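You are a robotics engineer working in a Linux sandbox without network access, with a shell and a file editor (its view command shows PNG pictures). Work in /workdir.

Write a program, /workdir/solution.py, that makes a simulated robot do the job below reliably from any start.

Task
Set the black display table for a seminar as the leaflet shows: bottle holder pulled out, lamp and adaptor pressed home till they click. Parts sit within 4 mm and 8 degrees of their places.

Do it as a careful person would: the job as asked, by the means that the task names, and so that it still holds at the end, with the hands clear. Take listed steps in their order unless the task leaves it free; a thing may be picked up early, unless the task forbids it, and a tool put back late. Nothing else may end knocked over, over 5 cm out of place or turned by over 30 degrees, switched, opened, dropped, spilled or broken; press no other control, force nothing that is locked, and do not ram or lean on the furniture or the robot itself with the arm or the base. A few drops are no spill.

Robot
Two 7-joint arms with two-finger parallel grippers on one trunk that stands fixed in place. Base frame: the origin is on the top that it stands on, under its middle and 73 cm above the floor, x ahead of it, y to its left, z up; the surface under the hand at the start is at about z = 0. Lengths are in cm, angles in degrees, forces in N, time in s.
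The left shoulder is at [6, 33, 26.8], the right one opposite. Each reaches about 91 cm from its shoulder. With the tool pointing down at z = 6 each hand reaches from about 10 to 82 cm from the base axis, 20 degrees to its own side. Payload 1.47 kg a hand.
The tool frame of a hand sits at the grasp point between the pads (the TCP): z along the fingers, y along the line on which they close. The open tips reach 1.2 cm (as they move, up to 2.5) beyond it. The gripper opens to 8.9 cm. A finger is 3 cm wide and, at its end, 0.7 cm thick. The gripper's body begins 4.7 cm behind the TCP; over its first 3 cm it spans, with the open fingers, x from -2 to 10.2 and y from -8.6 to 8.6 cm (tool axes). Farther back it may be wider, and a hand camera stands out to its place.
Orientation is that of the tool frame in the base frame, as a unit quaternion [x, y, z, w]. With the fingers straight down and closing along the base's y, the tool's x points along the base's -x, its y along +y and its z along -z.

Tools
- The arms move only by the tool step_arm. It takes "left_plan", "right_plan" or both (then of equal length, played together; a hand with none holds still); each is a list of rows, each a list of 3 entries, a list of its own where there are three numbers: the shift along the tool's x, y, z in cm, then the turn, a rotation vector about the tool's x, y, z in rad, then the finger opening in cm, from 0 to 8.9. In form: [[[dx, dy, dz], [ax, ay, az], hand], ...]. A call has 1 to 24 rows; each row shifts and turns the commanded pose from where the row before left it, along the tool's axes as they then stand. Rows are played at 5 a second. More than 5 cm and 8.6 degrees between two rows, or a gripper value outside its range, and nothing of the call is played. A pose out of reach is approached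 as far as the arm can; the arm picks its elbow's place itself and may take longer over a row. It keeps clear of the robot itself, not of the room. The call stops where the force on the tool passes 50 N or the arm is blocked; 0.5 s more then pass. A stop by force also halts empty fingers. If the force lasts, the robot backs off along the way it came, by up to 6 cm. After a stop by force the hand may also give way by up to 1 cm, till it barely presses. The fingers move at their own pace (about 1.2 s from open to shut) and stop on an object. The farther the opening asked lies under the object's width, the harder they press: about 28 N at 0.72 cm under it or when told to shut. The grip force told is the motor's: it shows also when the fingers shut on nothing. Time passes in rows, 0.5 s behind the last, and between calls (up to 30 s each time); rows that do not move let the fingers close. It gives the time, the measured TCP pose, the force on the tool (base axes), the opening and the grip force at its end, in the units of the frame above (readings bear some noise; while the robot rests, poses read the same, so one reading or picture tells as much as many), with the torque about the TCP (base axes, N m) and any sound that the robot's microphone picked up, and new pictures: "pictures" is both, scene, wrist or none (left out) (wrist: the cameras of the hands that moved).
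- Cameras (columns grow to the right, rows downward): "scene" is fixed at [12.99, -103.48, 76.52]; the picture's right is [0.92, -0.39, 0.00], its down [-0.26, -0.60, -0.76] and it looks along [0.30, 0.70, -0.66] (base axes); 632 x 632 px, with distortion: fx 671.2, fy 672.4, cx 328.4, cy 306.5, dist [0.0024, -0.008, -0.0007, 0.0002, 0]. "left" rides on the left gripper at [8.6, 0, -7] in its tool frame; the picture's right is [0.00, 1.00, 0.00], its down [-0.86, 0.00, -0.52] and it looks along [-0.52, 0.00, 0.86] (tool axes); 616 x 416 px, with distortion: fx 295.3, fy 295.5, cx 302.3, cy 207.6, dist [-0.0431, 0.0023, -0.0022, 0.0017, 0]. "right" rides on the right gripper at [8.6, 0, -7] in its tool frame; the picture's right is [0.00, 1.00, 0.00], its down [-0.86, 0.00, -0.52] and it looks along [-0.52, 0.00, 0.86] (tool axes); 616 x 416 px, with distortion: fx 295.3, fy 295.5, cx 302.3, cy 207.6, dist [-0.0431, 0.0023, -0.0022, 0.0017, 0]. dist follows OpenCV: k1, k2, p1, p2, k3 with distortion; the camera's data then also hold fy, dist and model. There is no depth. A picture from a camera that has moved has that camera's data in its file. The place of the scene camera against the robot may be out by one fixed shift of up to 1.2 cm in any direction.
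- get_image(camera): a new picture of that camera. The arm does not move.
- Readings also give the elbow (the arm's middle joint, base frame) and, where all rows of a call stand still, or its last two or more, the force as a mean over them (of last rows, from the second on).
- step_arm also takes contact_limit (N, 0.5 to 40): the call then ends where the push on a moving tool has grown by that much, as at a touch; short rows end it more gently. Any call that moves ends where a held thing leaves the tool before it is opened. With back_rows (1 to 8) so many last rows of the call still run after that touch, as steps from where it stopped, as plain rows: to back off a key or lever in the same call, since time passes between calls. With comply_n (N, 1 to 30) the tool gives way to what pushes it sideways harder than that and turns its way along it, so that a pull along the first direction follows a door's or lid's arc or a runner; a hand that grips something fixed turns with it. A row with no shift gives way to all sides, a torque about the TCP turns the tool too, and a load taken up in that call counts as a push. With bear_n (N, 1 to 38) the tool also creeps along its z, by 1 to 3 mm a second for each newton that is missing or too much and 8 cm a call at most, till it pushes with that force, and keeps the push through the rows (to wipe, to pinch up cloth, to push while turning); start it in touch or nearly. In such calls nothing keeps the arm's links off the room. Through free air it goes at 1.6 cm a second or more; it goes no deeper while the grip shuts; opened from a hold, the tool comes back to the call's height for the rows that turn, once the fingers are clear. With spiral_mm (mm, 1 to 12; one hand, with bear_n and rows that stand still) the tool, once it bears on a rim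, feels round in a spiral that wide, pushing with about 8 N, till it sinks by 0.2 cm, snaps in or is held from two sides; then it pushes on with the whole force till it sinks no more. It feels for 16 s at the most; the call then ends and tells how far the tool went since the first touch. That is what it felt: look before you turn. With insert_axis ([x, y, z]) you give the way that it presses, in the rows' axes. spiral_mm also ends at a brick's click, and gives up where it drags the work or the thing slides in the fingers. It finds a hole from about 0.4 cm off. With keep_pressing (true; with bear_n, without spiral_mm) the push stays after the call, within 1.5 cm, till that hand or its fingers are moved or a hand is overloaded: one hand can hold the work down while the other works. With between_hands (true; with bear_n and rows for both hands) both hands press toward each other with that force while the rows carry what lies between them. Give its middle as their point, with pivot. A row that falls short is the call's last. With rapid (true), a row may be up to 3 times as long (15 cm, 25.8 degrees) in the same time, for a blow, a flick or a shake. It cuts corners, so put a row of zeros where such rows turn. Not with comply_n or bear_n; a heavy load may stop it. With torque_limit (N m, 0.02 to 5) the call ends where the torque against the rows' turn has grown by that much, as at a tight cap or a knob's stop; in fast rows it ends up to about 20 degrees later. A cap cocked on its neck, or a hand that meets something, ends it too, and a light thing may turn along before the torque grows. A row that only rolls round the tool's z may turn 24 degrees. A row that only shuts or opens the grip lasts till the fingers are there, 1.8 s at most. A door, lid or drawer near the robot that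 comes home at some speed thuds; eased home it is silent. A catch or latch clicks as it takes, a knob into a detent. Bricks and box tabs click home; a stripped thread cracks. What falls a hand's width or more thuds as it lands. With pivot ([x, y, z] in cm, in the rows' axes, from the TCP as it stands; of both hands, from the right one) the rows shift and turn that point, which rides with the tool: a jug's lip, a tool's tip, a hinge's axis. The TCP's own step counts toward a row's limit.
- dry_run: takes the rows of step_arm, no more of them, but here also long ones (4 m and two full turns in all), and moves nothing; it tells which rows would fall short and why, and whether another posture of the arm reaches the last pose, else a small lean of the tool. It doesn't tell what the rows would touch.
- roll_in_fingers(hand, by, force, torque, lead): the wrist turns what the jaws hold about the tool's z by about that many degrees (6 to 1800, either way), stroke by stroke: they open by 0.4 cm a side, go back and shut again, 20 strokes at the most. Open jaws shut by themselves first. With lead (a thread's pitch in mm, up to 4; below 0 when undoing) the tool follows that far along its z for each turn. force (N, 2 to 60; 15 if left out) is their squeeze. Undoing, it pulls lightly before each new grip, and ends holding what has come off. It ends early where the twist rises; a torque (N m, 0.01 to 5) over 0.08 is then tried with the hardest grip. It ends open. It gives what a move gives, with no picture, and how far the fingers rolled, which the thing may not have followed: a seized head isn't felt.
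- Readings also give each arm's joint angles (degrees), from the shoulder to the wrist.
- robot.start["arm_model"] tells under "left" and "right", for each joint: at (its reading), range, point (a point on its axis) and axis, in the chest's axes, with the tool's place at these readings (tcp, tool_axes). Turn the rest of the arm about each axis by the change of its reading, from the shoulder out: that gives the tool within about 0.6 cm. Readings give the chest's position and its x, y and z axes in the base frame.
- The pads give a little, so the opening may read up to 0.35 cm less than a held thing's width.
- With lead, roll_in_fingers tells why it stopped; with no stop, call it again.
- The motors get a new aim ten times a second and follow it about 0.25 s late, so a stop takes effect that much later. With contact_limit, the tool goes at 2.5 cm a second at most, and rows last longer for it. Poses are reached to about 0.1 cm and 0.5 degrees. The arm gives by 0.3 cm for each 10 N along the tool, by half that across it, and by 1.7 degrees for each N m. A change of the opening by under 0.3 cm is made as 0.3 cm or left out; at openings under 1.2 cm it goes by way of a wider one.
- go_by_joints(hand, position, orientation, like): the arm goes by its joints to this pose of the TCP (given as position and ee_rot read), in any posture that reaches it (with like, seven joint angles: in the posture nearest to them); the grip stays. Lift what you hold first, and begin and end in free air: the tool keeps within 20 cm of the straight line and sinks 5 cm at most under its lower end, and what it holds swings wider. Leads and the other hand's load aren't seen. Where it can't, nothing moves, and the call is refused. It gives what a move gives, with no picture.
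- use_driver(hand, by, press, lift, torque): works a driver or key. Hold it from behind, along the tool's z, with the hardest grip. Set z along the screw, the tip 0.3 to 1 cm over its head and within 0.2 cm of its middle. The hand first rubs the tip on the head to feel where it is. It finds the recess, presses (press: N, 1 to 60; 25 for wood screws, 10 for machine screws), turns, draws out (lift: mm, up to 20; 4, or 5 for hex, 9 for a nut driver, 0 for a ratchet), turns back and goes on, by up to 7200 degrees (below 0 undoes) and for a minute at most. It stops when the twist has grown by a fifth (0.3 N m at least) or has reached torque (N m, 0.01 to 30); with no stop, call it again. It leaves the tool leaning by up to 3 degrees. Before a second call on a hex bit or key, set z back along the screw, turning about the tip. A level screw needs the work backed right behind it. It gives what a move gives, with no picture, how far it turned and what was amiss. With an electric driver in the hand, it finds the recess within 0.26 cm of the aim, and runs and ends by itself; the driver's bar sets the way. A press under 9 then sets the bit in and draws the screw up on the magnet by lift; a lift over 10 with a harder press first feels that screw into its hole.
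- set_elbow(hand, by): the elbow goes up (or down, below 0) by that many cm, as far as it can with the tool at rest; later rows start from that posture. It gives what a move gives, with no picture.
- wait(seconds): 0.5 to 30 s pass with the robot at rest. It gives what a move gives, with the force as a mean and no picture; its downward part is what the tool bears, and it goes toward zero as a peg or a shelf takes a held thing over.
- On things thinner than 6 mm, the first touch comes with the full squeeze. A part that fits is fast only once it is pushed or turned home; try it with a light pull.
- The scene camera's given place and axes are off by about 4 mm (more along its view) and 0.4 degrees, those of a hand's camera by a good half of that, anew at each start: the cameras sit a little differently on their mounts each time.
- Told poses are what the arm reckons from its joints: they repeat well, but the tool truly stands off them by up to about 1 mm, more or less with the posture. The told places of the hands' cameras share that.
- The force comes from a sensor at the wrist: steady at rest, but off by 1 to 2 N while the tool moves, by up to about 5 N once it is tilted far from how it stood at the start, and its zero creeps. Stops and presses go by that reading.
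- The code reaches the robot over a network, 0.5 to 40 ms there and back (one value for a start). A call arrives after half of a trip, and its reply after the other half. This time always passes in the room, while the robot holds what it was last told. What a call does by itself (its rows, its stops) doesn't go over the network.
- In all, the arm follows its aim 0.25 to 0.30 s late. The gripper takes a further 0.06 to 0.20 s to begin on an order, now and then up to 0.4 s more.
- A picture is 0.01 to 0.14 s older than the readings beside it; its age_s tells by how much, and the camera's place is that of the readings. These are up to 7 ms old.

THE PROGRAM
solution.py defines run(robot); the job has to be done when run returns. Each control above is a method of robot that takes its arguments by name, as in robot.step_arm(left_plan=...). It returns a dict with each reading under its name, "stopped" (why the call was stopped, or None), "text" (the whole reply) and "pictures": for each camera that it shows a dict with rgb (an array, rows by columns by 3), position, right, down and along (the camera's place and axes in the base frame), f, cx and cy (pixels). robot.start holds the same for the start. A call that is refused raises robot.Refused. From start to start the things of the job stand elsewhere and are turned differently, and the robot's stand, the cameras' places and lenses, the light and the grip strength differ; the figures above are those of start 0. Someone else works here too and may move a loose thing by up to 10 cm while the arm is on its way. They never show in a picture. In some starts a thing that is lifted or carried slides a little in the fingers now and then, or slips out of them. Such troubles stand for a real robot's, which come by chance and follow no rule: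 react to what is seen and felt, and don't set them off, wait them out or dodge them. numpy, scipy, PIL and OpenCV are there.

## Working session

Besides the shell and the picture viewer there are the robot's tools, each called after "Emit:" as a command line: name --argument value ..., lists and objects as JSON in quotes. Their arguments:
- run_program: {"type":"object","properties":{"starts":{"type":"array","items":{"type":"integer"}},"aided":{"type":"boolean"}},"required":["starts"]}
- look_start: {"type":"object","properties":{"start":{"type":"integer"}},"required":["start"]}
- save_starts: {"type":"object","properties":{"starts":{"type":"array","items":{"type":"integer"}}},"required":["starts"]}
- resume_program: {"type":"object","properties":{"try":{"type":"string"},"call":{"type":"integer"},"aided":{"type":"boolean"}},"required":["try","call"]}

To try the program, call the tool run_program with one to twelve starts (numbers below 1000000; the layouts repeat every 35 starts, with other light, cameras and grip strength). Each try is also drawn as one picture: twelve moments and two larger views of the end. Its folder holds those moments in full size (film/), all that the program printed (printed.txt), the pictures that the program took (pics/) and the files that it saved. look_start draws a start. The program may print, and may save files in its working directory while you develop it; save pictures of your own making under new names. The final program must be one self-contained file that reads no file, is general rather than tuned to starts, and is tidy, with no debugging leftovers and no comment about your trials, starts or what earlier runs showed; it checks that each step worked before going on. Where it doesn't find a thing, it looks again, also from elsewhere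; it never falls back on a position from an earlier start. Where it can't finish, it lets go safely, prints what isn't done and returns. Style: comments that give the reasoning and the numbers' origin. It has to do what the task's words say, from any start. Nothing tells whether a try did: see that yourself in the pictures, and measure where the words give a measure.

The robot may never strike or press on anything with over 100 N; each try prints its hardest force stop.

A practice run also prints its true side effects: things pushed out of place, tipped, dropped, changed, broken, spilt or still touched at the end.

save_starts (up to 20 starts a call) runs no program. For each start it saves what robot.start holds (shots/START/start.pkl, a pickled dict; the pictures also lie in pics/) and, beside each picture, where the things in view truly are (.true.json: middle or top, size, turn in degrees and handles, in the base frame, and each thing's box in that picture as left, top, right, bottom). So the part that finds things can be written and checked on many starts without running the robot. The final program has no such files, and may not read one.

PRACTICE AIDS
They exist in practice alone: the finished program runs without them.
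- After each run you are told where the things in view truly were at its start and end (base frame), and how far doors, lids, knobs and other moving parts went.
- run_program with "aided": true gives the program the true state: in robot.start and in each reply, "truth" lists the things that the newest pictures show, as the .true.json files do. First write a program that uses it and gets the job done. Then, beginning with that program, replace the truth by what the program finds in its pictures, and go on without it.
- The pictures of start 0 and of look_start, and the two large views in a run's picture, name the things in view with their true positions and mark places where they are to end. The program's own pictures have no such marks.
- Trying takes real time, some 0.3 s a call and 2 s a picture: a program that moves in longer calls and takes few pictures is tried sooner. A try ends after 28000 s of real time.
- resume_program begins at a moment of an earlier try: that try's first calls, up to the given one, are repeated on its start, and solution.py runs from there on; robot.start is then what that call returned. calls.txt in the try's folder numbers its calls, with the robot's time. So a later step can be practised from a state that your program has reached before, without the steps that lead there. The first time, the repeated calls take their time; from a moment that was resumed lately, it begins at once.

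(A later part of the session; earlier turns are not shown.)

```bash
cd /workdir && cat src/50_arm.py src/55_motion.py
```

```text
# ---------------------------------------------------------------------------
# The arms' kinematics and outline
# ---------------------------------------------------------------------------

WIDE = 8.9
JOINT_ROOM = 5    # degrees; the robot refuses joint moves that end 2 degrees from a limit


def tip_reach(opening):
    """How far the tips stand beyond the TCP: the fingers swing on 5.5 cm links,
    from 1.2 cm when open to 2.5 cm when shut."""
    return np.sqrt(5.5 ** 2 - (opening / 2 - 0.9) ** 2) - 3.0


@functools.lru_cache(maxsize=64)
def hand_spheres(opening):
    """The hand as spheres (x, y, z, radius) in the tool frame, sized from pictures
    of one hand taken by the other. The first FINGER_SPHERES are the pads."""
    half, tip = opening / 2, tip_reach(opening)
    spheres = []
    for side in (-1, 1):
        spheres += [(x, side * (half + 0.35), tip - back, 0.35)
                    for x in (-1.15, -0.4, 0.4, 1.15) for back in (0.35, 1.0)]
        spheres += [(x, side * (half + 0.65), tip - back, 0.65)
                    for x in (-0.95, 0, 0.95) for back in (1.9, 2.9)]
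    for side in (-1, 1):
        knuckle = np.array([half + 1.2, tip - 4.3])
        corner = np.array([4.1 + 0.39 * opening, -4.3 - 0.033 * opening ** 2])
        spheres += [(x, side * (half + 1.0), tip - 4.1, 1.0) for x in (-0.6, 0.6)]
        for share in (0.35, 0.7, 1.0):
            y, z = knuckle + share * (corner - knuckle)
            spheres.append((0, side * y, z, 0.75 + 0.4 * share))
        spheres.append((0, side * (corner[0] + 4.5) / 2, (corner[1] - 8.5) / 2, 1.1))
        spheres += [(x, side * y, -5.9, 1.5) for x in (-1.3, 1.3) for y in (1.3, 3.8)]
        spheres += [(0, side * 2.1, -9.0, 3.3), (0, side * 1.3, -12.5, 3.8),
                    (-4.2, side * 0.8, -9.5, 2.3)]
    spheres += [(9.4, 0, -7.8, 2.1), (7.0, 0, -9.8, 1.2), (5.0, 0, -11.2, 1.2), (0, -4.3, -16.5, 1.3)]
    spheres += [(0, 0, z, 4.0) for z in (-16, -19, -22, -25)]
    return np.array(spheres)


FINGER_SPHERES = 28


def moved_spheres(pose, spheres):
    """The spheres carried to a pose, or to each of a stack of poses."""
    centres = spheres[:, :3] @ np.swapaxes(pose[..., :3, :3], -1, -2) + pose[..., None, :3, 3]
    return np.concatenate([centres, np.broadcast_to(spheres[:, 3:], centres.shape[:-1] + (1,))], axis=-1)


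class Chain:
    """One arm's joints, from robot.start['arm_model']. Angles in rad."""

    def __init__(self, start, hand):
        model = start["arm_model"][hand]
        chest = at(*start["chest position"])
        chest[:3, :3] = np.array(start["chest axes"], float).T
        self.zero = np.radians(model["at"])
        self.low, self.high = np.radians(model["range"]).T
        self.points = carry(chest, model["point"])
        self.axes = unit(np.array(model["axis"]) @ chest[:3, :3].T)
        self.tool = at(*carry(chest, model["tcp"]))
        self.tool[:3, :3] = Rotation.from_matrix(
            chest[:3, :3] @ np.array(model["tool_axes"]).T).as_matrix()
        self.cross = np.array([np.cross(np.eye(3), axis) for axis in self.axes])
        self.shoulder = self.points[0]
        # The arms are mirror images: one counts its odd joints the other way.
        self.sense = np.sign(self.axes[0, 2])

    def forward(self, joints):
        """The tool's pose, and a point on each joint's axis with that axis.
        joints may also be a stack of postures."""
        angle = (joints - self.zero)[..., None, None]
        steps = np.zeros(joints.shape + (4, 4))
        steps[..., :3, :3] = np.eye(3) + np.sin(angle) * self.cross + (1 - np.cos(angle)) * (self.cross @ self.cross)
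        steps[..., :3, 3] = self.points - (steps[..., :3, :3] @ self.points[..., None])[..., 0]
        steps[..., 3, 3] = 1
        for i in range(1, 7):
            steps[..., i, :, :] = steps[..., i - 1, :, :] @ steps[..., i, :, :]
        turns = steps[..., :3, :3]
        return (steps[..., 6, :, :] @ self.tool, (turns @ self.points[..., None])[..., 0] + steps[..., :3, 3],
                (turns @ self.axes[..., None])[..., 0])

    def follow(self, pose, joints):
        """The joints near the given ones that put the tool at pose, else None.
        Joint 3, which swings the elbow, stays."""
        joints, free = joints.copy(), [0, 1, 3, 4, 5, 6]
        for _ in range(25):
            tool, points, axes = self.forward(joints)
            # 30 cm, about a link's length, weighs as much as one radian.
            error = np.r_[(place_of(pose) - place_of(tool)) / 30,
                          rotation_vector(pose[:3, :3] @ tool[:3, :3].T)]
            if length(error) < 1e-3:
                return joints
            slope = np.vstack([np.cross(axes, place_of(tool) - points).T / 30, axes.T])[:, free]
            step = np.linalg.solve(slope.T @ slope + 1e-4 * np.eye(6), slope.T @ error)
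            joints[free] += step / max(1.0, np.abs(step[:-1]).max() / 0.6)
        return None

    def room(self, joints):
        """Degrees to the nearest joint limit."""
        return np.degrees(min((joints - self.low).min(), (self.high - joints).min()))

    def strain(self, joints):
        """0 for an easy posture. Near a limit or full stretch the robot begins to
        swing the elbow by itself, which could not be foreseen."""
        room = np.degrees(np.minimum(joints - self.low, self.high - joints))
        stretch = length(self.forward(joints)[1][5] - self.shoulder)
        return 3 * (step_up(room, 22, 4) ** 2).sum() + 2 * step_up(stretch, 66, 72) + abs(joints[2])

    def solve(self, pose, swing=0.0):
        """Elbow-up joints for pose, with joint 3 at swing degrees, else None."""
        wrist = carry(pose, [0, 0, -24.7]) - self.shoulder
        if length(wrist) > 72.5:
            return None
        bearing = np.arctan2(wrist[1], wrist[0])
        swing = np.radians(swing)
        joints = np.array([self.sense * bearing - 0.7 * swing, -0.3, swing, 2.0, 0, 1.4, 0])
        rolled = rotation_vector(inverse(self.forward(joints)[0]) @ pose)[2]
        joints[6] = self.sense * rolled
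        joints = self.follow(pose, joints)
        if joints is None:
            return None
        joints[6] = (joints[6] + np.pi) % (2 * np.pi) - np.pi
        return joints if self.room(joints) > JOINT_ROOM else None

    def link_spheres(self, points, axes):
        """The links as spheres, from the foot out. Each link bulges to one side."""
        shoulder, top, elbow, wrist = (points[..., i, :] for i in (1, 2, 3, 5))
        first, second, third = (self.sense * axes[..., i, :] for i in (1, 3, 5))
        upper, fore = unit(top - shoulder), self.sense * axes[..., 4, :]
        rows = [(shoulder - drop * UP, 5.0) for drop in (25, 20, 15, 10, 5)]
        rows += [(shoulder, 5.2), (shoulder + 7.5 * first, 5.0), (shoulder + 7.5 * first + 7 * upper, 4.8),
                 (shoulder + 3 * first + 14 * upper, 5.0), (shoulder + 21 * upper, 4.8),
                 (elbow, 5.0), (elbow - 7 * second, 4.8), ((elbow + wrist - 24 * fore) / 2 - 7 * second, 4.5),
                 (wrist - 23 * fore - 2 * second, 4.6), (wrist - 17 * fore, 4.2),
                 (wrist - 12 * fore - 2 * third, 4.2), (wrist - 6 * fore - 6 * third, 3.8),
                 (wrist - 6 * third, 4.0), (wrist, 4.4)]
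        centres = np.stack([centre for centre, _ in rows], axis=-2)
        radii = np.broadcast_to([[radius] for _, radius in rows], centres.shape[:-1] + (1,))
        return np.concatenate([centres, radii], axis=-1)


# Which of link_spheres belong to the column and upper arm, and which to the forearm.
NEAR_LINKS, FAR_LINKS = slice(0, 10), slice(14, None)

# The camera mast between the arms, with its foot.
MAST = np.array([(0, 0, 3, 4.7), (0, 0, 8, 4.0), (4, 0, 11.5, 3.2), (0, 0, 11.5, 3.2), (-6.5, 0, 11.5, 3.4)]
                + [(-15 * share, 0, 12 + 54 * share, 2.0) for share in np.linspace(0, 1, 20)] + [(-11, 0, 79, 6)])


def sphere_gaps(ones, others):
    """For each posture, the least gap between two sets of spheres."""
    apart = length(ones[..., :, None, :3] - others[..., None, :, :3])
    return (apart - ones[..., :, None, 3] - others[..., None, :, 3]).min(axis=(-1, -2))
# ---------------------------------------------------------------------------
# Moving an arm
# ---------------------------------------------------------------------------

# The hand's camera: its place in the tool frame, and the way that it looks.
LENS, GAZE = np.array([8.56, 0.0, -7.0]), np.array([-0.518, 0.0, 0.856])
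SWINGS = (0, 30, -30, 60, -60)   # elbow postures that are tried, as joint 3's angle
ROOM = 1.5        # cm kept from everything in joint moves, which end up to 2 degrees off in posture
SKY = 21.0        # nothing loose is taller than the 18.2 cm post; long moves stay above this
# How far each joint can move the hand, cm for a rad: sets how finely a move is checked.
LEVERS = np.array([65, 65, 45, 50, 25, 30, 13.0])
STIFFNESS = 30.0  # N for each cm that the arm gives along the tool


def viewpoint(like, point, distance):
    """The tool pose, turned as like, whose camera has the point in its middle."""
    pose = like.copy()
    pose[:3, 3] = point - like[:3, :3] @ (LENS + distance * GAZE)
    return pose


def stations(poses, pace, degrees=8):
    """Poses along the straight legs between the given ones, pace cm apart at most."""
    way = [poses[0]]
    for one, two in zip(poses, poses[1:]):
        distance, angle = gap(one, two)
        count = int(max(distance / pace, angle / degrees)) + 1
        way += [between(one, two, k / count) for k in range(1, count + 1)]
    return np.array(way)


class Arm:
    def __init__(self, rig, hand):
        self.rig, self.hand = rig, hand
        self.chain = Chain(rig.reading, hand)
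        self.camera = Camera()
        self.asked = min(WIDE, self.opening)
        self.held = None       # the part in the hand,
        self.hold = None       # its pose in the tool frame,
        self.width = None      # and the opening that it was taken with

    def read(self, name):
        return self.rig.reading[f"{self.hand}_{name}"]

    @property
    def pose(self):
        pose = at(*self.read("position"))
        pose[:3, :3] = Rotation.from_quat(self.read("ee_rot")).as_matrix()
        return pose

    @property
    def joints(self):
        return np.radians(self.read("joint angles"))

    @property
    def opening(self):
        return self.read("opening")

    @property
    def force(self):
        return np.array(self.read("wrist_force"))

    @property
    def other(self):
        return self.rig.arms[HANDS[self.hand == "left"]]

    def outline(self):
        """The hand and what it holds, as spheres in the tool frame."""
        spheres = hand_spheres(round(self.opening, 1))
        return np.vstack([spheres, moved_spheres(self.hold, self.held.spheres)]) if self.held else spheres

    def spheres(self):
        tool, points, axes = self.chain.forward(self.joints)
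        return np.vstack([self.chain.link_spheres(points, axes), moved_spheres(tool, self.outline())])

    def parked(self):
        """The posture in which this arm is out of the other's way: high, and out to its side."""
        return self.chain.solve(flat(24, 56 * np.sign(self.chain.shoulder[1]), 180, 42) @ DOWN)

    def clearances(self, postures, obstacles, outline, partner):
        """For each posture: the least distance to the room or to the robot itself,
        and the height of the outline's lowest point. partner is the other arm's spheres."""
        tools, points, axes = self.chain.forward(np.atleast_2d(postures))
        links, hand = self.chain.link_spheres(points, axes), moved_spheres(tools, outline)
        moving = np.concatenate([links[:, 5:], hand], axis=1)
        clear = obstacles.clearances(moving).reshape(len(moving), -1).min(axis=1)
        # The robot checks its own body again, exactly, so these gaps may be a little less.
        own = np.minimum.reduce([sphere_gaps(moving, np.vstack([MAST, partner[partner[:, 3] > 0.7]])),
                                 sphere_gaps(hand, links[:, NEAR_LINKS]),
                                 sphere_gaps(links[:, FAR_LINKS], links[:, :6]) + 1.0])
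        return np.minimum(clear, own + 0.5), (hand[..., 2] - hand[..., 3]).min(axis=1)

    def posture(self, poses, obstacles, outline, load=np.zeros((0, 4))):
        """Joints for the first of the tool poses, with room all round for outline and
        load, from which the arm can slide on through the others while the other arm is
        parked. Gives the joints and the worst strain, or None."""
        loaded = np.vstack([outline, load])
        if obstacles.clearances(moved_spheres(poses[0], loaded)).min() < ROOM:
            return None
        partner = self.other.chain.link_spheres(*self.other.chain.forward(self.other.parked)[1:])
        for swing in SWINGS:
            way = [self.chain.solve(poses[0], swing)]
            for pose in poses[1:]:
                way.append(None if way[-1] is None else self.chain.follow(pose, way[-1]))
            if any(joints is None or self.chain.room(joints) < JOINT_ROOM for joints in way):
                continue
            # Further on, the hand goes near things on purpose: only its larger spheres count.
            if (self.clearances(way[0], obstacles, loaded, partner)[0][0] >= ROOM
                    and self.clearances(way, obstacles, outline[outline[:, 3] > 3], partner)[0].min() >= 1):
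                return way[0], max(map(self.chain.strain, way))
        return None

    def route(self, goal, obstacles):
        """Postures that lead to goal by straight joint moves, else None. The way is
        searched through raised and drawn-in copies of both ends; low flight costs extra."""
        outline, partner, chain = self.outline(), self.other.spheres(), self.chain
        nodes = [self.joints, goal]
        ends, lowest = self.clearances(np.array(nodes), obstacles, outline, partner)
        for joints, low in zip(nodes[:2], lowest):
            tool = chain.forward(joints)[0]
            outward = (place_of(tool) - chain.shoulder) * [1, 1, 0]
            rise = max(SKY + 1 - low, 0)
            for lift, radius in ((rise, None), (rise + 9, None), (rise, 32), (rise + 9, 40), (rise / 2, 28)):
                shift = lift * UP + (0 if radius is None else radius * unit(outward) - outward)
                node = chain.follow(at(*shift) @ tool, joints) if length(shift) > 1 else None
                if node is not None and chain.room(node) > JOINT_ROOM:
                    nodes.append(node)
        for one, two in itertools.combinations(list(nodes[2:]), 2):
            if abs(one[6] - two[6]) > 0.5 and gap(chain.forward(one)[0], chain.forward(two)[0])[0] > 15:
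                nodes += [np.r_[one[:6], two[6]], np.r_[two[:6], one[6]]][:max(0, 24 - len(nodes))]

        def price(i, j):
            span = np.abs(nodes[j] - nodes[i]) @ LEVERS
            way = np.linspace(nodes[i], nodes[j], int(span / 3) + 3)
            clear, low = self.clearances(way, obstacles, outline, partner)
            # An end that lies in a tight place may be left or reached, but no closer.
            need = min([ROOM] + [ends[k] - 0.15 for k in (i, j) if k < 2])
            if clear.min() < need:
                return None
            sideways = length(np.diff(chain.forward(way)[0][:, :2, 3], axis=0))
            return 25 + span + 12 * sideways @ step_up(low[1:], SKY, SKY - 3) + 10 * max(0, 3 - clear[1:-1].min())

        # Lazy shortest path: a leg is checked only once its bare length makes it the best.
        queue, done = [(0.0, 0.0, True, [0])], set()
        while queue:
            _, spent, checked, path = heapq.heappop(queue)
            if path[-1] in done:
                continue
            rest = np.abs(goal - nodes[path[-1]]) @ LEVERS
            if not checked:
                cost = price(*path[-2:])
                if cost is not None:
                    heapq.heappush(queue, (spent + cost + rest, spent + cost, True, path))
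                continue
            if path[-1] == 1:
                return [nodes[i] for i in path[1:]]
            done.add(path[-1])
            for j in set(range(len(nodes))) - done:
                guess = 25 + (np.abs(nodes[j] - nodes[path[-1]]) + np.abs(goal - nodes[j])) @ LEVERS
                heapq.heappush(queue, (spent + guess, spent, False, path + [j]))
        return None

    def travel(self, goal, obstacles):
        """Go to the posture goal through free air."""
        way = self.route(goal, obstacles)
        if way is None:
            raise Trouble(f"no free way for the {self.hand} arm")
        for node in way:
            # Hops of 45 degrees at most keep the robot's own joint move on the checked line.
            start = self.joints
            hops = int(np.abs(node - start)[:6].max() / np.radians(45)) + 1
            for joints in np.linspace(start, node, hops + 1)[1:]:
                tool = self.chain.forward(joints)[0]
                reply = self.rig.call("go_by_joints", hand=self.hand, position=place_of(tool).tolist(),
                                      orientation=Rotation.from_matrix(tool[:3, :3]).as_quat().tolist(),
                                      like=np.degrees(joints).tolist())
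                if reply["stopped"] or gap(self.pose, tool)[0] > 1.5:
                    raise Trouble(f"the {self.hand} arm did not arrive: {reply['stopped']}")

    def park(self, obstacles):
        if np.abs(self.joints - self.parked).max() > 0.15:
            self.travel(self.parked, obstacles)

    def play(self, rows, **options):
        """Play rows, as many calls as they take. Gives why they stopped, or None."""
        for first in range(0, len(rows), 24):
            reply = self.rig.call("step_arm", **{f"{self.hand}_plan": rows[first:first + 24]}, **options)
            if reply["stopped"]:
                return reply["stopped"]
        return None

    def slide(self, *poses, pace=2.0, opening=None, **options):
        """Move the tool along straight lines through the poses, pace cm a row,
        while the fingers go evenly to opening."""
        way = stations([self.pose, *poses], pace, min(3 * pace + 1, 8))
        steps = [inverse(one) @ two for one, two in zip(way, way[1:])]
        openings = np.linspace(self.asked, self.asked if opening is None else opening, len(way))[1:]
        self.asked = float(openings[-1])
        return self.play([[place_of(step).tolist(), rotation_vector(step).tolist(), float(opening)]
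                          for step, opening in zip(steps, openings)], **options)

    def stand(self, count=1, **options):
        return self.play([[[0, 0, 0], [0, 0, 0], self.asked]] * count, **options)

    def grip(self, opening):
        opening = float(np.clip(opening, 0, WIDE))
        if abs(opening - self.asked) > 0.1:
            self.asked = opening
            self.stand()

    def look(self):
        # The arm trails its aim by 0.3 s and a picture is up to 0.14 s old: let it settle.
        self.rig.call("wait", seconds=0.5)
        picture = self.rig.call("get_image", camera=self.hand)["pictures"][self.hand]
        return Shot(picture, self.camera, self.pose, self.opening)


class Rig:
    """The robot, with its newest readings and the sounds that it has heard."""

    def __init__(self, robot):
        self.robot, self.reading = robot, dict(robot.start)
        self.clicks = 0
        self.arms = {hand: Arm(self, hand) for hand in HANDS}

    def call(self, control, **arguments):
        try:
            reply = getattr(self.robot, control)(**arguments)
        except self.robot.Refused as refusal:
            raise Trouble(f"{control} was refused: {refusal}") from refusal
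        self.reading.update(reply)
        self.clicks += any(sound in str(reply.get("heard")) for sound in ("snap", "click"))
        return reply
```

```bash
cd /workdir && cat src/60_planning.py src/80_job.py
```

```text
# ---------------------------------------------------------------------------
# Choosing a hand, a grip and a way
# ---------------------------------------------------------------------------

Way = collections.namedtuple("Way", "cost joints")
Plan = collections.namedtuple("Plan", "cost arm grip joints")


class Scene:
    """What stands where, and what the arms can do about it."""

    def __init__(self, rig):
        self.arms = list(rig.arms.values())
        self.parts = make_parts()
        self.seats = make_seats(self.parts)
        self.table = self.parts["table"]

    def obstacles(self, *without):
        """The first two boxes are the surfaces that the fingers work close to."""
        if self.table.pose is None:
            # Before the table is found: anything low, and a leaflet as near as it can stand.
            return Obstacles([Box((-60, -200, -20), (200, 200, SKY - 2)), Box((40, -200, 0), (200, 200, 34))])
        return Obstacles([WORKTOP] + [box for part in self.parts.values() if part not in without
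                                      for box in part.placed()]
                         + [box.placed(self.table.pose) for box in SURROUNDINGS])

    def go(self, arm, joints):
        obstacles = self.obstacles()
        arm.other.park(obstacles)
        arm.travel(joints, obstacles)

    def beside(self, seat, *without):
        """What the hand has to keep off at the seat. A loose base lies under the part."""
        return self.obstacles(seat.part, *without, *[seat.base] * (seat.base.name in self.seats))

    def way_out(self, part):
        """The level shift that takes the part out from under the table's edge."""
        if place_of(part.pose)[2] < TOP - 2:
            slab = Obstacles(self.table.placed())
            spheres = moved_spheres(part.pose, part.spheres)
            spheres[:, 2] = TOP - 0.9
            for distance, way in itertools.product(range(12), ((-1, 0, 0), (0, 1, 0), (0, -1, 0))):
                shift = self.table.pose[:3, :3] @ way * distance
                if slab.clearances(spheres + [*shift, 0]).min() > 0.7:
                    return shift
        return np.zeros(3)

    @staticmethod
    def approach(arm, moves, obstacles, rises, load=np.zeros((0, 4))):
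        """The Way to slide the hand through moves, which are (tool pose, opening),
        coming from one of the rises above the first; None if there is none."""
        poses, openings = zip(*moves)
        outlines = [hand_spheres(round(min(opening, WIDE), 1)) for opening in openings]
        spheres = np.array([moved_spheres(*pair) for pair in
                            [(raised(poses[0], rises[0]), outlines[0]), *zip(poses, outlines)]])
        clear = obstacles.clearances(np.linspace(spheres[:-1], spheres[1:], 7)).min(axis=0)
        # The worktop's height is sure; a thing's place only to a few millimetres.
        if clear[0] < 0.15 or clear[1:].min() < 0.35:
            return None
        crowding = (step_up(clear[1], 0.8, 0.35) ** 2 + (step_up(clear[2:], 2.0, 0.35) ** 2).sum()) * 2
        for rise in rises:
            found = arm.posture([raised(poses[0], rise), *poses], obstacles, outlines[0], load)
            if found:
                return Way(crowding + found[1] + (rise - rises[0]) / 5, found[0])
        return None

    def way_to_take(self, arm, part, grip, obstacles):
        grasp = part.pose @ grip.tool
        out = at(*self.way_out(part)) @ raised(grasp, 0.3)
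        return self.approach(arm, [(grasp, grip.width + SPARE), (out, grip.width), (raised(out, VIEW_RISE), grip.width)],
                             obstacles, VIEW_RISE + np.array([0, 5, 10]))

    def way_to_leave(self, arm, seat, hold, width, obstacles, known=None):
        """The cheapest Way to seat a part that sits in the hand as hold, and which of
        its like turns it then takes; None if there is none."""
        known, ways = {} if known is None else known, []
        for alike in seat.part.alike:
            tool = seat.pose @ alike @ inverse(hold)
            key = (arm.hand, width, (np.round(tool, 2) + 0).tobytes())
            if key not in known:
                known[key] = self.approach(arm, [(tool, width), *seat.parting(tool, width)], obstacles,
                                           seat.depth + np.array([3, 6, 10]), moved_spheres(hold, seat.part.spheres))
            if known[key]:
                ways.append((known[key], alike))
        return min(ways, key=lambda way: way[0].cost, default=None)

    def plan(self, seat, rough=False, ignoring=(), takes=None):
        """The cheapest Plan that brings a part from where it is to the seat, or None.
        takes keeps the ways to take it, for further calls with the part unmoved."""
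        part, takes, known, best = seat.part, {} if takes is None else takes, {}, None
        obstacles, beside = self.obstacles(part, *ignoring), self.beside(seat, *ignoring)
        for (number, grip), arm in itertools.product(enumerate(part.grips), self.arms):
            if best and grip.cost >= best.cost - 0.2:
                break
            if grip.rough and not rough:
                continue
            if (number, arm) not in takes:
                takes[number, arm] = self.way_to_take(arm, part, grip, obstacles)
            take = takes[number, arm]
            if not take or (best and grip.cost + take.cost >= best.cost):
                continue
            leave = self.way_to_leave(arm, seat, inverse(grip.tool), grip.width, beside, known)
            if leave and (not best or grip.cost + take.cost + leave[0].cost < best.cost):
                best = Plan(grip.cost + take.cost + leave[0].cost, arm, grip, take.joints)
        return best

    def plan_pull(self, ignoring=()):
        """The cheapest Plan that draws the bottle holder out by its knob, or None."""
        holder, plans = self.parts["bottle holder"], []
        out = self.table.pose @ at(-HOLDER_TRAVEL, HOLDER_Y)
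        loose = [box for seat in self.seats.values() if seat.part not in ignoring for box in seat.part.placed()]
        if Obstacles(loose).clearances(moved_spheres(out, holder.spheres)).min() < 1:
            return None
        obstacles = self.obstacles(holder, *ignoring)
        for grip, arm in itertools.product(holder.grips, self.arms):
            poses = holder.pose @ grip.tool, out @ grip.tool, raised(out @ grip.tool, VIEW_RISE)
            way = self.approach(arm, [(pose, grip.width + SPARE) for pose in poses], obstacles, [VIEW_RISE])
            if way:
                plans.append(Plan(grip.cost + way.cost, arm, grip, way.joints))
        return min(plans, key=lambda plan: plan.cost, default=None)

    def free_spots(self, part):
        """Places where the part can wait, those farthest from all other work first."""
        spots = [carry(self.table.pose, (x, y, TOP)) for x in (5, 8) for y in (15, 18.5, 22)]
        spots += [np.array([x, y, 0.0]) for x in (9, 14, 19) for y in range(-21, 22, 6)]
        busy = [seat.part.pose for seat in self.seats.values() if seat.part is not part]
        busy += [self.table.pose @ at(x, y) for x, y in (POCKET, SOCKET, LAMP_FOOT, (-3, -8), (-3, 5),
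                                                         (-4, HOLDER_Y), (-10, HOLDER_Y))]
        busy = np.array([place_of(pose)[:2] for pose in busy if pose is not None])
        return sorted(spots, key=lambda spot: -length(busy - spot[:2]).min())

    def detour(self, seat):
        """A waiting place for the seat's part, from which it can be brought on to the
        seat. Gives the cost of both moves and that place as a Seat, or None."""
        part, takes, best, tried = seat.part, {}, None, 0
        here, obstacles = part.pose, self.obstacles(part)
        for spot in self.free_spots(part):
            for yaw in range(0, 360, 45) if len(part.alike) < 4 else [0]:
                pose = flat(spot[0], spot[1], yaw, spot[2] - part.boxes[0].low[2])
                if obstacles.clearances(moved_spheres(raised(pose, 1.5), part.spheres)).min() < 1.4:
                    continue
                stop = Seat(part, self.table, inverse(self.table.pose) @ pose, 0.0, 2)
                first = self.plan(stop, rough=True, takes=takes)
                if not first or (best and first.cost >= best[0]):
                    continue
                part.pose = pose
                second = self.plan(seat)
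                part.pose, tried = here, tried + 1
                if second and (not best or first.cost + second.cost < best[0]):
                    best = first.cost + second.cost, stop
            if tried >= (3 if best else 12):
                break
        return best
# ---------------------------------------------------------------------------
# The job
# ---------------------------------------------------------------------------

TOUCH = 3.0    # N: a little over the 2 N by which the force reading is off while the tool moves
TIGHT = 4.0    # a Plan that costs more than this is worth a look for a better one


class Job:
    def __init__(self, robot):
        self.rig = Rig(robot)
        self.scene = Scene(self.rig)
        self.sight = Sight(self.scene)

    # -- Taking a part ------------------------------------------------------

    def take(self, seat, rough=False):
        """Pick up the seat's part, and give the arm that holds it."""
        part = seat.part
        for _ in range(5):
            plan = self.scene.plan(seat, rough)
            if plan is None:
                raise Trouble(f"no hand gets at the {part.name}")
            if self.close_in(plan, part):
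                self.clamp(plan.arm, part, plan.grip)
                self.lift(plan.arm)
                return plan.arm
        raise Trouble(f"the {part.name} was elsewhere each time the hand came")

    def close_in(self, plan, part):
        """Bring the fingers just over the part, looking from above and again from there.
        If it is not where the plan had it, back off and give False."""
        arm, grip, planned = plan.arm, plan.grip, part.pose
        arm.grip(grip.width + SPARE)
        self.scene.go(arm, plan.joints)
        above = arm.pose
        top = max(carry(box.pose, box_corners(box.low, box.high))[:, 2].max() for box in part.placed())
        tips = moved_spheres(planned @ grip.tool, arm.outline())[:FINGER_SPHERES, 2].min()
        for _ in range(2):
            seen = self.sight.check(part, arm)
            distance, angle = part.offset(planned)
            if not seen or distance > 0.6 or angle > 6:
                arm.slide(above)
                if not seen:
                    self.sight.search(part)
                return False
            arm.slide(raised(part.pose @ grip.tool, top + 1.2 - tips), pace=1)
        return True

    def clamp(self, arm, part, grip):
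        over = arm.pose
        if arm.slide(part.pose @ grip.tool, pace=0.4, contact_limit=TOUCH + 1):
            arm.slide(raised(over, 5), pace=1)
            raise Trouble(f"the fingers met something on their way down to the {part.name}")
        arm.grip(0)
        if abs(arm.opening - grip.width) > 0.45:
            felt = arm.opening
            arm.grip(grip.width + SPARE)
            arm.slide(over, raised(over, 5), pace=1)
            raise Trouble(f"the fingers shut to {felt:.1f} cm on the {part.name}")
        arm.held, arm.hold, arm.width = part, inverse(arm.pose) @ part.pose, arm.opening

    def lift(self, arm):
        part = arm.held
        out = at(*self.scene.way_out(part)) @ raised(arm.pose, 0.3)
        self.sight.in_hand(arm, resting=True)
        part.pose = None
        arm.slide(out, raised(out, VIEW_RISE), pace=1)
        self.still_held(arm)

    @staticmethod
    def still_held(arm):
        if arm.opening < arm.width - 0.4:
            part, arm.held = arm.held, None
            raise Trouble(f"the {part.name} slipped out of the fingers")

    # -- Putting it in its place --------------------------------------------

    def put(self, arm, seat):
        found = self.scene.way_to_leave(arm, seat, arm.hold, arm.width, self.scene.beside(seat))
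        if found is None:
            raise Trouble(f"the {arm.hand} hand does not get the {seat.part.name} to its place")
        way, alike = found
        self.scene.go(arm, way.joints)
        self.still_held(arm)
        for _ in range(3):
            if self.insert(arm, seat, alike):
                self.release(arm, seat)
                return
        raise Trouble(f"the {seat.part.name} did not go home")

    def insert(self, arm, seat, alike):
        """One go at bringing the held part home. Gives whether it got there."""
        def tool(rise):
            return raised(seat.pose, rise) @ alike @ inverse(arm.hold)

        def short():
            return (arm.pose @ arm.hold)[2, 3] - seat.pose[2, 3]

        arm.slide(tool(seat.depth + 1.0), pace=1)
        self.still_held(arm)
        self.sight.aim(arm, seat)
        arm.slide(tool(seat.depth + 0.4), pace=0.3)
        free, clicks, down = arm.force, self.rig.clicks, (-arm.pose[2, :3]).tolist()
        arm.slide(tool(-0.5), pace=0.25, contact_limit=TOUCH)
        if short() > 0.4:
            arm.slide(tool(-0.5), pace=0.2, contact_limit=2 * TOUCH)
        if seat.depth and short() > seat.depth - 0.6:
            arm.stand(2, bear_n=8, spiral_mm=3, insert_axis=down)
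        if seat.clicks and short() < seat.depth - 0.25:
            self.press(arm, seat.push, free, clicks)
        home = self.rig.clicks > clicks if seat.clicks else short() < 0.3
        self.ease(arm, free)
        return home

    def press(self, arm, push, free, clicks):
        """Push straight down, harder and harder, till it clicks or push N are reached."""
        for _ in range(8):
            missing = push - (arm.force - free)[2]
            if self.rig.clicks > clicks or missing < 2:
                break
            arm.slide(raised(arm.pose, -0.6), pace=0.15, contact_limit=float(min(missing, 12)))
        arm.slide(raised(arm.pose, -0.2), pace=0.1)

    @staticmethod
    def ease(arm, free):
        """Take the push off, so that the hand does not lunge when the fingers open."""
        for _ in range(3):
            push = (arm.force - free)[2]
            if push > 2:
                arm.slide(raised(arm.pose, (push - 1) / STIFFNESS), pace=0.3)

    def release(self, arm, seat):
        part, arm.held = arm.held, None
        part.pose = seat.rest if seat.leans else arm.pose @ arm.hold
        (_, opening), *onward = seat.parting(arm.pose, arm.width)
        arm.grip(opening)
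        for number, (pose, opening) in enumerate(onward, 1):
            arm.slide(pose, pace=1.5 if number == len(onward) else 0.3, opening=opening)

    # -- The steps ----------------------------------------------------------

    def move_bottle_aside(self):
        stop = self.scene.detour(self.scene.seats["bottle"])
        if stop is None:
            raise Trouble("there is no place to put the bottle aside")
        self.put(self.take(stop[1]), stop[1])

    def make_room(self, planner):
        """The tall bottle is what gets in the way: if it does, put it aside first."""
        plan = planner()
        if plan is None or plan.cost > TIGHT:
            without = planner(ignoring=[self.scene.parts["bottle"]])
            if without and (plan is None or without.cost < plan.cost - 2):
                self.move_bottle_aside()
                plan = planner()
        return plan

    def install(self, seat):
        plan = self.make_room(functools.partial(self.scene.plan, seat))
        if plan is None or plan.cost > 2 * TIGHT:
            stop = self.scene.detour(seat)
            if stop and (plan is None or stop[0] < plan.cost - 2):
                self.put(self.take(stop[1], rough=True), stop[1])
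        arm = self.take(seat)
        self.put(arm, seat)
        self.sight.check(seat.part, arm)

    def pull_holder(self):
        holder = self.scene.parts["bottle holder"]
        plan = self.make_room(self.scene.plan_pull)
        if plan is None:
            raise Trouble("no hand gets at the bottle holder's knob")
        arm, shut = plan.arm, holder.pose
        arm.grip(plan.grip.width + SPARE)
        self.scene.go(arm, plan.joints)
        self.sight.check(holder, arm)
        arm.slide(raised(holder.pose @ plan.grip.tool, 3), pace=1)
        self.clamp(arm, holder, plan.grip)
        arm.held, free = None, arm.force
        arm.slide(self.scene.table.pose @ at(-HOLDER_TRAVEL - 0.5, HOLDER_Y) @ inverse(arm.hold), pace=0.4, contact_limit=12)
        holder.pose = arm.pose @ arm.hold
        arm.slide(at(*(arm.force - free) / 60) @ arm.pose, pace=0.3)
        arm.grip(plan.grip.width + SPARE)
        arm.slide(raised(arm.pose, VIEW_RISE), pace=1.5)
        self.sight.check(holder, arm)
```

```bash
cd /workdir && for f in build rec stub opt e8 e6 calls plantest mont data; do echo "#### $f"; cat dev/$f.py; done
```

```text
#### build
import glob,sys
def source(dev=(), skip=()):
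    return '\n\n'.join(open(f).read() for f in sorted(glob.glob('/workdir/src/*.py')) if not any(s in f for s in skip)) + ''.join('\n\n'+open('/workdir/dev/'+d).read() for d in dev)
def load(dev=()):
    import types
    m=types.ModuleType('sol'); src=source(dev); open('/tmp/sol_built.py','w').write(src)
    exec(compile(src,'/tmp/sol_built.py','exec'),m.__dict__); sys.modules['sol']=m; return m
if __name__=='__main__':
    open('/workdir/solution.py','w').write(source(sys.argv[1:]))
#### rec
# ---- development only: recorder
import pickle as _pickle, builtins as _b, time as _time
_log = None
def say(*a):
    global _log
    _log = _log or open('log.txt', 'w')
    _b.print(*[np.round(x, 2).tolist() if isinstance(x, np.ndarray) else (round(float(x), 2) if isinstance(x, (float, np.floating)) else x) for x in a], file=_log, flush=True)
class Recorder:
    def __init__(s, robot):
        s.r = robot; s.Refused = robot.Refused; s.start = robot.start; s.f = open('calls.pkl', 'wb'); s.n = 0; s.truth = {}; s.all = []; s.last = []
        s.keep('start', {}, robot.start)
    def keep(s, name, a, r):
        d = dict(r)
        d['pictures'] = {c: {**p, 'rgb': cv2.imencode('.png', p['rgb'], [cv2.IMWRITE_PNG_COMPRESSION, 1])[1]} for c, p in (r.get('pictures') or {}).items()}
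        _pickle.dump((name, a, d), s.f); s.f.flush()
        if r.get('truth') and r.get('pictures'): s.last = r['truth']; s.all += r['truth']
        for t in r.get('truth') or []: s.truth[t['name']] = t
    def __getattr__(s, name):
        def f(**a):
            try: r = getattr(s.r, name)(**a)
            except s.Refused as e:
                _pickle.dump((name, a, str(e)), s.f); say('   REFUSED', name, str(e)); raise
            s.n += 1; s.keep(name, a, r)
            extra = [l for l in r['text'].split('\n') if not l.startswith(('clock', 'left_', 'right_', 'chest', 'left joints', 'right joints', 'pictures', 'taken'))]
            extra = [l.replace('the force on the tool changed by as much as was asked; the commanded pose now lies on the row\'s line, as far along as the tool got', 'TOUCH') for l in extra]
            if extra: say('   #', s.n, name, r.get('clock'), ' | '.join(extra)[:420])
            return r
        return f
def tpose(t):
    return flat(t['centre'][0], t['centre'][1], t['yaw'], t['centre'][2])
#### stub
TRUE_NAMES = {'pen block':'pen block','adaptor':'mains adaptor','lamp post':'lamp post','lamp head':'lamp head','bottle':'small bottle','tablet':'display tablet','phone':'phone',
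  'first marker':'board marker','second marker':'board marker','marker board':'marker board','device block':'device block','adaptor rest':'adaptor rest'}
def true_of(R, part, near=None):
    ts = [t for t in R.last if t['name'] == TRUE_NAMES[part.name]]
    if not ts: return None
    if near is None: near = place_of(part.pose)
    return min(ts, key=lambda t: length(np.array(t['centre']) - near))
def load_truth(sc, things):
    by = {}
    for t in things:
        if t['name'] == 'board marker':
            m = by.setdefault('markers', [])
            if all(length(np.array(t['centre']) - o['centre']) > 1 for o in m): m.append(t)
        else: by[t['name']] = t
    h = by['display table bottle holder']['centre']; P = sc.parts
    P['table'].pose = flat(h[0] - 5.8, h[1] - 18.3, 0); P['bottle holder'].pose = P['table'].pose @ at(0, HOLDER_Y)
    lf = by['leaflet']; P['leaflet'].pose = flat(lf['centre'][0], lf['centre'][1], lf['yaw'] + 90) @ at(-9.65)
    for k, v in TRUE_NAMES.items():
        if v in by: P[k].pose = tpose(by[v])
    for k, t in zip(('first marker', 'second marker'), by['markers']): P[k].pose = tpose(t)
class TrueSight:
    def __init__(s, scene): s.scene = scene; s.R = scene.arms[0].rig.robot
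    def tell(s, arm, what, part):
        arm.look()
        if part.name == 'bottle holder': say(what, s.R.truth['display table bottle holder']); return None
        t = true_of(s.R, part, place_of(arm.pose @ arm.hold) if arm.held else None)
        rel = None if t is None else carry(inverse(arm.pose), t['centre'])
        say(what, part.name, arm.hand, 'call', s.R.n, 'op', arm.opening, arm.read('grasp_force'), t and (t['centre'], t['yaw'], t['tilt']), 'off', (rel - place_of(arm.hold)) if arm.held and t else None)
        return t
    def check(s, part, arm):
        t = s.tell(arm, 'check', part)
        if t and t['tilt'] < 3:
            if gap(tpose(t), part.pose)[0] > 0.5: say('MOVED', place_of(part.pose))
            part.pose = tpose(t)
        return True
    def search(s, part): raise Trouble('lost')
    def in_hand(s, arm, resting): s.tell(arm, 'held', arm.held)
    def aim(s, arm, seat): s.tell(arm, 'aim', arm.held)
def spy(cls, name, after):
    f = getattr(cls, name)
    def g(*a, **k):
        r = f(*a, **k); after(r, *a, **k); return r
    setattr(cls, name, g)
spy(Arm, 'play', lambda r, arm, rows, **o: o and say('     play', o, place_of(arm.pose), 'F', arm.force))
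spy(Scene, 'go', lambda r, sc, arm, q: say('  go', arm.hand, place_of(arm.pose), np.round(np.degrees(arm.joints)), 'op', arm.opening))
#### opt
STEPS=['adaptor','lamp post','lamp head','tablet','phone','bottle']; HOLDER_VIEWS=True
#### e8
Sight = TrueSight
def run(robot):
    R = Recorder(robot); job = Job(R); rig = job.rig; L, Rt = rig.arms['left'], rig.arms['right']
    sc = job.scene; P = sc.parts
    def view(arm, pose):
        q = arm.posture([pose], sc.obstacles(), arm.outline())
        if q is None: say('no posture', arm.hand, place_of(pose)); return False
        arm.travel(q[0], sc.obstacles()); arm.look(); return True
    for arm in (L, Rt):
        x, y, z = place_of(arm.pose)
        arm.slide(at(min(30 - x, 0), 0, max(38 - z, 0)) @ arm.pose, pace=3)
    for arm, y in ((L, 20), (Rt, -20)): view(arm, flat(25, y, 0, 46) @ DOWN @ turn('y', 18))
    view(Rt, flat(28, -38, -60, 44) @ DOWN @ turn('y', 18))
    load_truth(sc, R.all)
    for name, seat in sc.seats.items():
        if name not in STEPS: continue
        say('==', name)
        try:
            if name == 'bottle':
                job.pull_holder(); H = P['bottle holder']; L.grip(WIDE); Rt.park(sc.obstacles())
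                for yaw, pitch in ((30, 25), (270, 0), (180, 20), (320, -20)) if HOLDER_VIEWS else ():
                    view(L, viewpoint(turn('z', yaw) @ DOWN @ turn('y', pitch), carry(H.pose, [4.3, 0, 5]), 26))
            job.install(seat)
        except Trouble as e:
            say('TROUBLE', str(e))
            for arm in (L, Rt):
                if arm.held: raise
                arm.look(); say([(t['name'], t['centre'], t.get('tilt')) for t in R.last if t['name'] == TRUE_NAMES[name]])
    for arm in (Rt, L):
        arm.grip(WIDE); arm.other.park(sc.obstacles())
        view(arm, viewpoint(turn('z', 60 if arm is Rt else -60) @ DOWN @ turn('y', -10), carry(sc.table.pose, [3, -5, 10]), 42))
    L.park(sc.obstacles())
#### e6
def run(robot):
    # survey data set
    R = Recorder(robot); rig = Rig(R); L, Rt = rig.arms['left'], rig.arms['right']
    sc = Scene(rig)
    for arm in (L, Rt):
        x, y, z = place_of(arm.pose)
        arm.slide(at(min(30 - x, 0), 0, max(38 - z, 0)) @ arm.pose, pace=3)
        say('back', arm.hand, place_of(arm.pose), np.degrees(arm.joints))
    def go(arm, pose):
        o = sc.obstacles()
        q = arm.posture([pose], o, arm.outline())
        if q is None: say('no posture', arm.hand, place_of(pose)); return False
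        arm.travel(q[0], o); say('go', arm.hand, place_of(pose), np.degrees(arm.joints)); return True
    for arm, y in ((L, 20), (Rt, -20)):
        if go(arm, flat(25, y, 0, 46) @ DOWN @ turn('y', 18)): arm.look()
    h = R.truth['display table bottle holder']['centre']
    T = flat(h[0] - 5.8, h[1] - 18.3, 0); sc.table.pose = T
    lf = R.truth['leaflet']; sc.parts['leaflet'].pose = flat(lf['centre'][0], lf['centre'][1], lf['yaw'] + 90) @ at(-9.65)
    sc.parts['adaptor rest'].boxes = [Box((-60, -200, -20), (200, 200, SKY - 2))]; sc.parts['adaptor rest'].pose = np.eye(4)
    for arm, views in ((Rt, ((6, -28, -70, 15, 40), (3, -14, 180, 15, 36), (2, -10, 70, 15, 36), (-8, -15, 0, 15, 38))),
                       (L, ((12, 30, 70, 15, 40), (3, 10, 180, 15, 36), (3, 8, -70, 15, 36), (-6, 22, 10, 15, 38)))):
        arm.other.park(sc.obstacles())
        for x, y, yaw, pitch, d in views:
            for dy in (0, 20, -20, 40, -40):
                if go(arm, viewpoint(turn('z', yaw + dy) @ DOWN @ turn('y', pitch), carry(T, [x, y, 6]), d)):
                    arm.look(); break
#### calls
import pickle,cv2,numpy as np,glob
def rundir(k):
    return sorted(glob.glob(f'/workdir/runs/{int(k):03d}_*'))[0] if str(k).isdigit() else k
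def calls(k):
    out=[]
    with open(rundir(k)+'/calls.pkl','rb') as f:
        while True:
            try: out.append(pickle.load(f))
            except Exception: break
    return out
def numbered(k):
    return [c for c in calls(k) if not isinstance(c[2],str)]
def pic(c,cam=None):
    ps=c[2]['pictures']; p=dict(ps[cam or list(ps)[0]]); p['rgb']=cv2.imdecode(p['rgb'],1); return p
def bgr(c,cam=None): return pic(c,cam)['rgb'][...,::-1].copy()
#### plantest
import sys,time; sys.path.insert(0,'/workdir/dev')
import build,numpy as np,glob; from calls import *
S=build.load(['rec.py','stub.py'])
class Fake:
    def __init__(s,start): s.start=start
for d in sys.argv[1:]:
    C=numbered(d); rig=S.Rig(Fake(C[0][2])); sc=S.Scene(rig)
    S.load_truth(sc,[t for c in C for t in c[2].get('truth') or []])
    out=[]; t0=time.time()
    for name,seat in sc.seats.items():
        if name=='bottle': sc.parts['bottle holder'].pose=sc.parts['bottle holder'].pose@S.at(-8.6)
        p=sc.plan(seat)
        if p: out.append('%s:%s%.1f'%(name.split()[0][:4]+name.split()[-1][0],p.arm.hand[0],p.cost))
        else: out.append(name+':NONE')
        if not p or p.cost>5:
            q=sc.plan(seat,ignoring=[sc.parts['bottle']]); dt=sc.detour(seat)
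            out[-1]+='[nobottle %s, detour %s]'%(q and round(q.cost,1), dt and round(dt[0],1))
        seat.part.pose=seat.rest
    print(d[-7:],' '.join(out),'%.0fs'%(time.time()-t0),flush=True)
#### mont
import sys, cv2, numpy as np, pickle
def load(f):
    if f.endswith('.pkl'):
        return cv2.cvtColor(pickle.load(open(f,'rb'))['pic']['rgb'], cv2.COLOR_RGB2BGR)
    return cv2.imread(f)
def mont(files, out, cols=2, scale=1.0, rot=False):
    ims=[load(f) if isinstance(f,str) else f for f in files]
    if rot: ims=[i[::-1,::-1] for i in ims]
    ims=[cv2.resize(i,None,fx=scale,fy=scale,interpolation=cv2.INTER_CUBIC if scale>1 else cv2.INTER_AREA) for i in ims]
    h=max(i.shape[0] for i in ims); w=max(i.shape[1] for i in ims)
    rows=-(-len(ims)//cols)
    M=np.zeros((rows*h,cols*w,3),np.uint8)
    for k,i in enumerate(ims):
        M[k//cols*h:k//cols*h+i.shape[0],k%cols*w:k%cols*w+i.shape[1]]=i
    cv2.imwrite(out,M)
if __name__=='__main__':
    a=sys.argv
    mont(a[5:],a[1],int(a[2]),float(a[3]),a[4]=='r')
#### data
import json,pickle,numpy as np,cv2
def truth(i):
    th={}
    for c in ['scene','left','right']:
        t=json.load(open(f'/workdir/shots/{i}/pics/000_{c}.true.json'))
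        for x in t['things']:
            k=x['name']
            if k=='board marker':
                th.setdefault('markers',[])
                if not any(m['centre']==x['centre'] for m in th['markers']): th['markers'].append(x)
            else: th[k]=x
    return th
def start(i): return pickle.load(open(f'/workdir/shots/{i}/start.pkl','rb'))
def proj(p,P):
    P=np.asarray(P,float); d=P-p['position']
    z=d@p['along']; x=d@p['right']/z; y=d@p['down']/z
    k1,k2,p1,p2,k3=p['dist'] if 'dist' in p else (0,0,0,0,0); r=x*x+y*y; g=1+k1*r+k2*r*r+k3*r**3
    return np.stack([p['cx']+p['f']*(x*g+2*p1*x*y+p2*(r+2*x*x)), p['cy']+p.get('fy',p['f'])*(y*g+p1*(r+2*y*y)+2*p2*x*y)],-1)
def rect(p,o,u,v,us,vs,s):
    U,V=np.meshgrid(np.arange(us[0],us[1],1/s),np.arange(vs[0],vs[1],1/s))
    q=proj(p,np.array(o)+U[...,None]*np.array(u)+V[...,None]*np.array(v)).astype(np.float32)
    return cv2.remap(cv2.cvtColor(p['rgb'],cv2.COLOR_RGB2BGR),q[...,0],q[...,1],cv2.INTER_CUBIC)
def grid(im,us,vs,s,step=2):
    for u in np.arange(np.ceil(us[0]/step)*step,us[1],step):
        x=int(round((u-us[0])*s)); im[::5,x]=(0,0,255); cv2.putText(im,f'{u:g}',(x+1,10),0,.35,(255,255,0),1)
    for v in np.arange(np.ceil(vs[0]/step)*step,vs[1],step):
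        y=int(round((v-vs[0])*s)); im[y,::5]=(0,0,255); cv2.putText(im,f'{v:g}',(0,y-1),0,.35,(255,255,0),1)
    return im
def pk(run,n): return pickle.load(open(f'/workdir/runs/{run}/{n}.pkl','rb'))
def gam(im,g=.6): return (255*(im/255.)**g).astype(np.uint8)
```

View /workdir/start0/pics/000_scene.png

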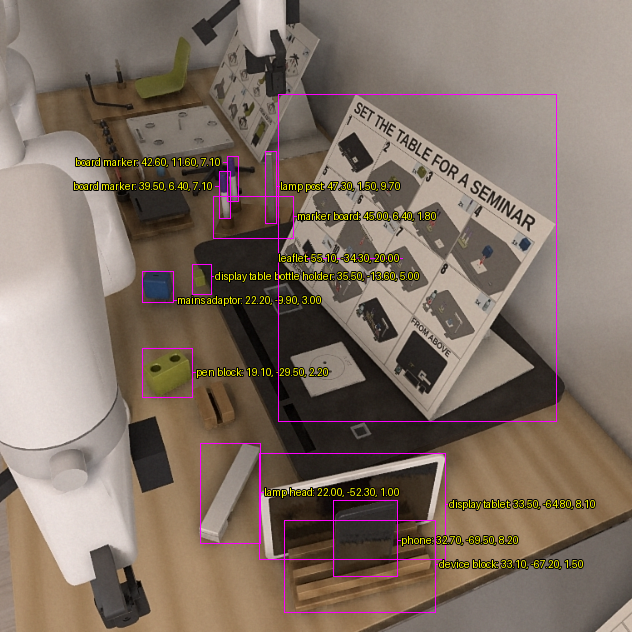

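```bash
cd /workdir && cat runs/012_start43/log.txt | cut -c1-330 | head -70; ls v | tail -50
```

```text
== adaptor
  go right [28.12, 34.19, 15.02] [68.0, 43.0, 1.0, 72.0, 11.0, 54.0, 136.0] op 4.16
check adaptor right call 22 op 4.16 0.0 ([27.9, 34.8, 3.0], 108.0, 0) off None
check adaptor right call 25 op 4.16 0.1 ([27.9, 34.8, 3.0], 108.0, 0) off None
     play {'contact_limit': 4.0} [28.1, 34.18, 5.91] F [0.1, 0.2, -0.1]
held adaptor right call 30 op 2.99 28.2 ([27.9, 34.8, 3.0], 108.0, 1) off [0.01, 0.0, -0.0]
  go right [35.14, -7.66, 15.9] [34.0, -16.0, 3.0, 149.0, 20.0, 40.0, 112.0] op 2.99
aim adaptor right call 38 op 2.99 27.7 ([35.3, -6.8, 10.0], 89.0, 2) off [0.38, 0.04, 1.68]
   # 40 step_arm 58.2 stopped in row 3 (right hand): TOUCH
     play {'contact_limit': 3.0} [35.61, -7.37, 14.37] F [0.0, 0.3, -0.9]
   # 41 step_arm 59.3 stopped in row 3 (right hand): TOUCH
     play {'contact_limit': 6.0} [35.56, -7.36, 14.35] F [0.0, 0.1, 0.2]
   # 42 step_arm 76.5 the right tool went since the first touch: [0.09, -0.27, -0.01]
     play {'bear_n': 8, 'spiral_mm': 3, 'insert_axis': [0.27462322118367594, 0.013618077377259175, 0.961455477053019]} [35.76, -7.57, 14.34] F [2.1, 1.5, 6.8]
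aim adaptor right call 45 op 2.99 28.3 ([35.1, -7.1, 9.4], 90.0, 1) off [0.39, 0.08, 1.48]
   # 47 step_arm 80.2 stopped in row 3 (right hand): TOUCH
     play {'contact_limit': 3.0} [35.11, -7.63, 13.2] F [5.1, 2.0, -1.1]
   # 48 step_arm 81.5 stopped in row 3 (right hand): TOUCH
     play {'contact_limit': 6.0} [35.09, -7.66, 13.2] F [3.4, 0.3, 1.6]
   # 49 step_arm 98.6 the right tool went since the first touch: [0.01, -0.1, -0.03]
     play {'bear_n': 8, 'spiral_mm': 3, 'insert_axis': [0.25939841728762747, 0.006640471473474602, 0.9657475680773335]} [35.18, -7.76, 13.16] F [1.2, 0.8, 6.8]
aim adaptor right call 52 op 2.99 27.8 ([35.1, -7.1, 8.9], 89.0, 1) off [0.49, -0.08, 1.48]
   # 54 step_arm 102.1 stopped in row 2 (right hand): TOUCH
     play {'contact_limit': 3.0} [35.04, -7.69, 13.35] F [1.3, 1.0, 0.6]
   # 55 step_arm 103.2 stopped in row 3 (right hand): TOUCH
     play {'contact_limit': 6.0} [35.03, -7.68, 13.31] F [1.1, 0.5, -0.2]
   # 56 step_arm 112.6 the right tool went since the first touch: [0.09, -0.25, -0.11] | stopped in row 2 (right hand): it sank and bears again, or is held from two sides; the commanded pose is now the measured one
     play {'bear_n': 8, 'spiral_mm': 3, 'insert_axis': [0.26228103369913647, 0.00046651409853659676, 0.9649914205454411]} [35.18, -7.91, 13.17] F [0.2, -0.5, 1.0]
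TROUBLE the adaptor did not go home
[('mains adaptor', [35.1, -7.2, 8.8], 1)]
a.png
a0.png
a8.png
b.png
c.png
sc0.png
sc12.png
sc16.png
sc4.png
sc8.png
```

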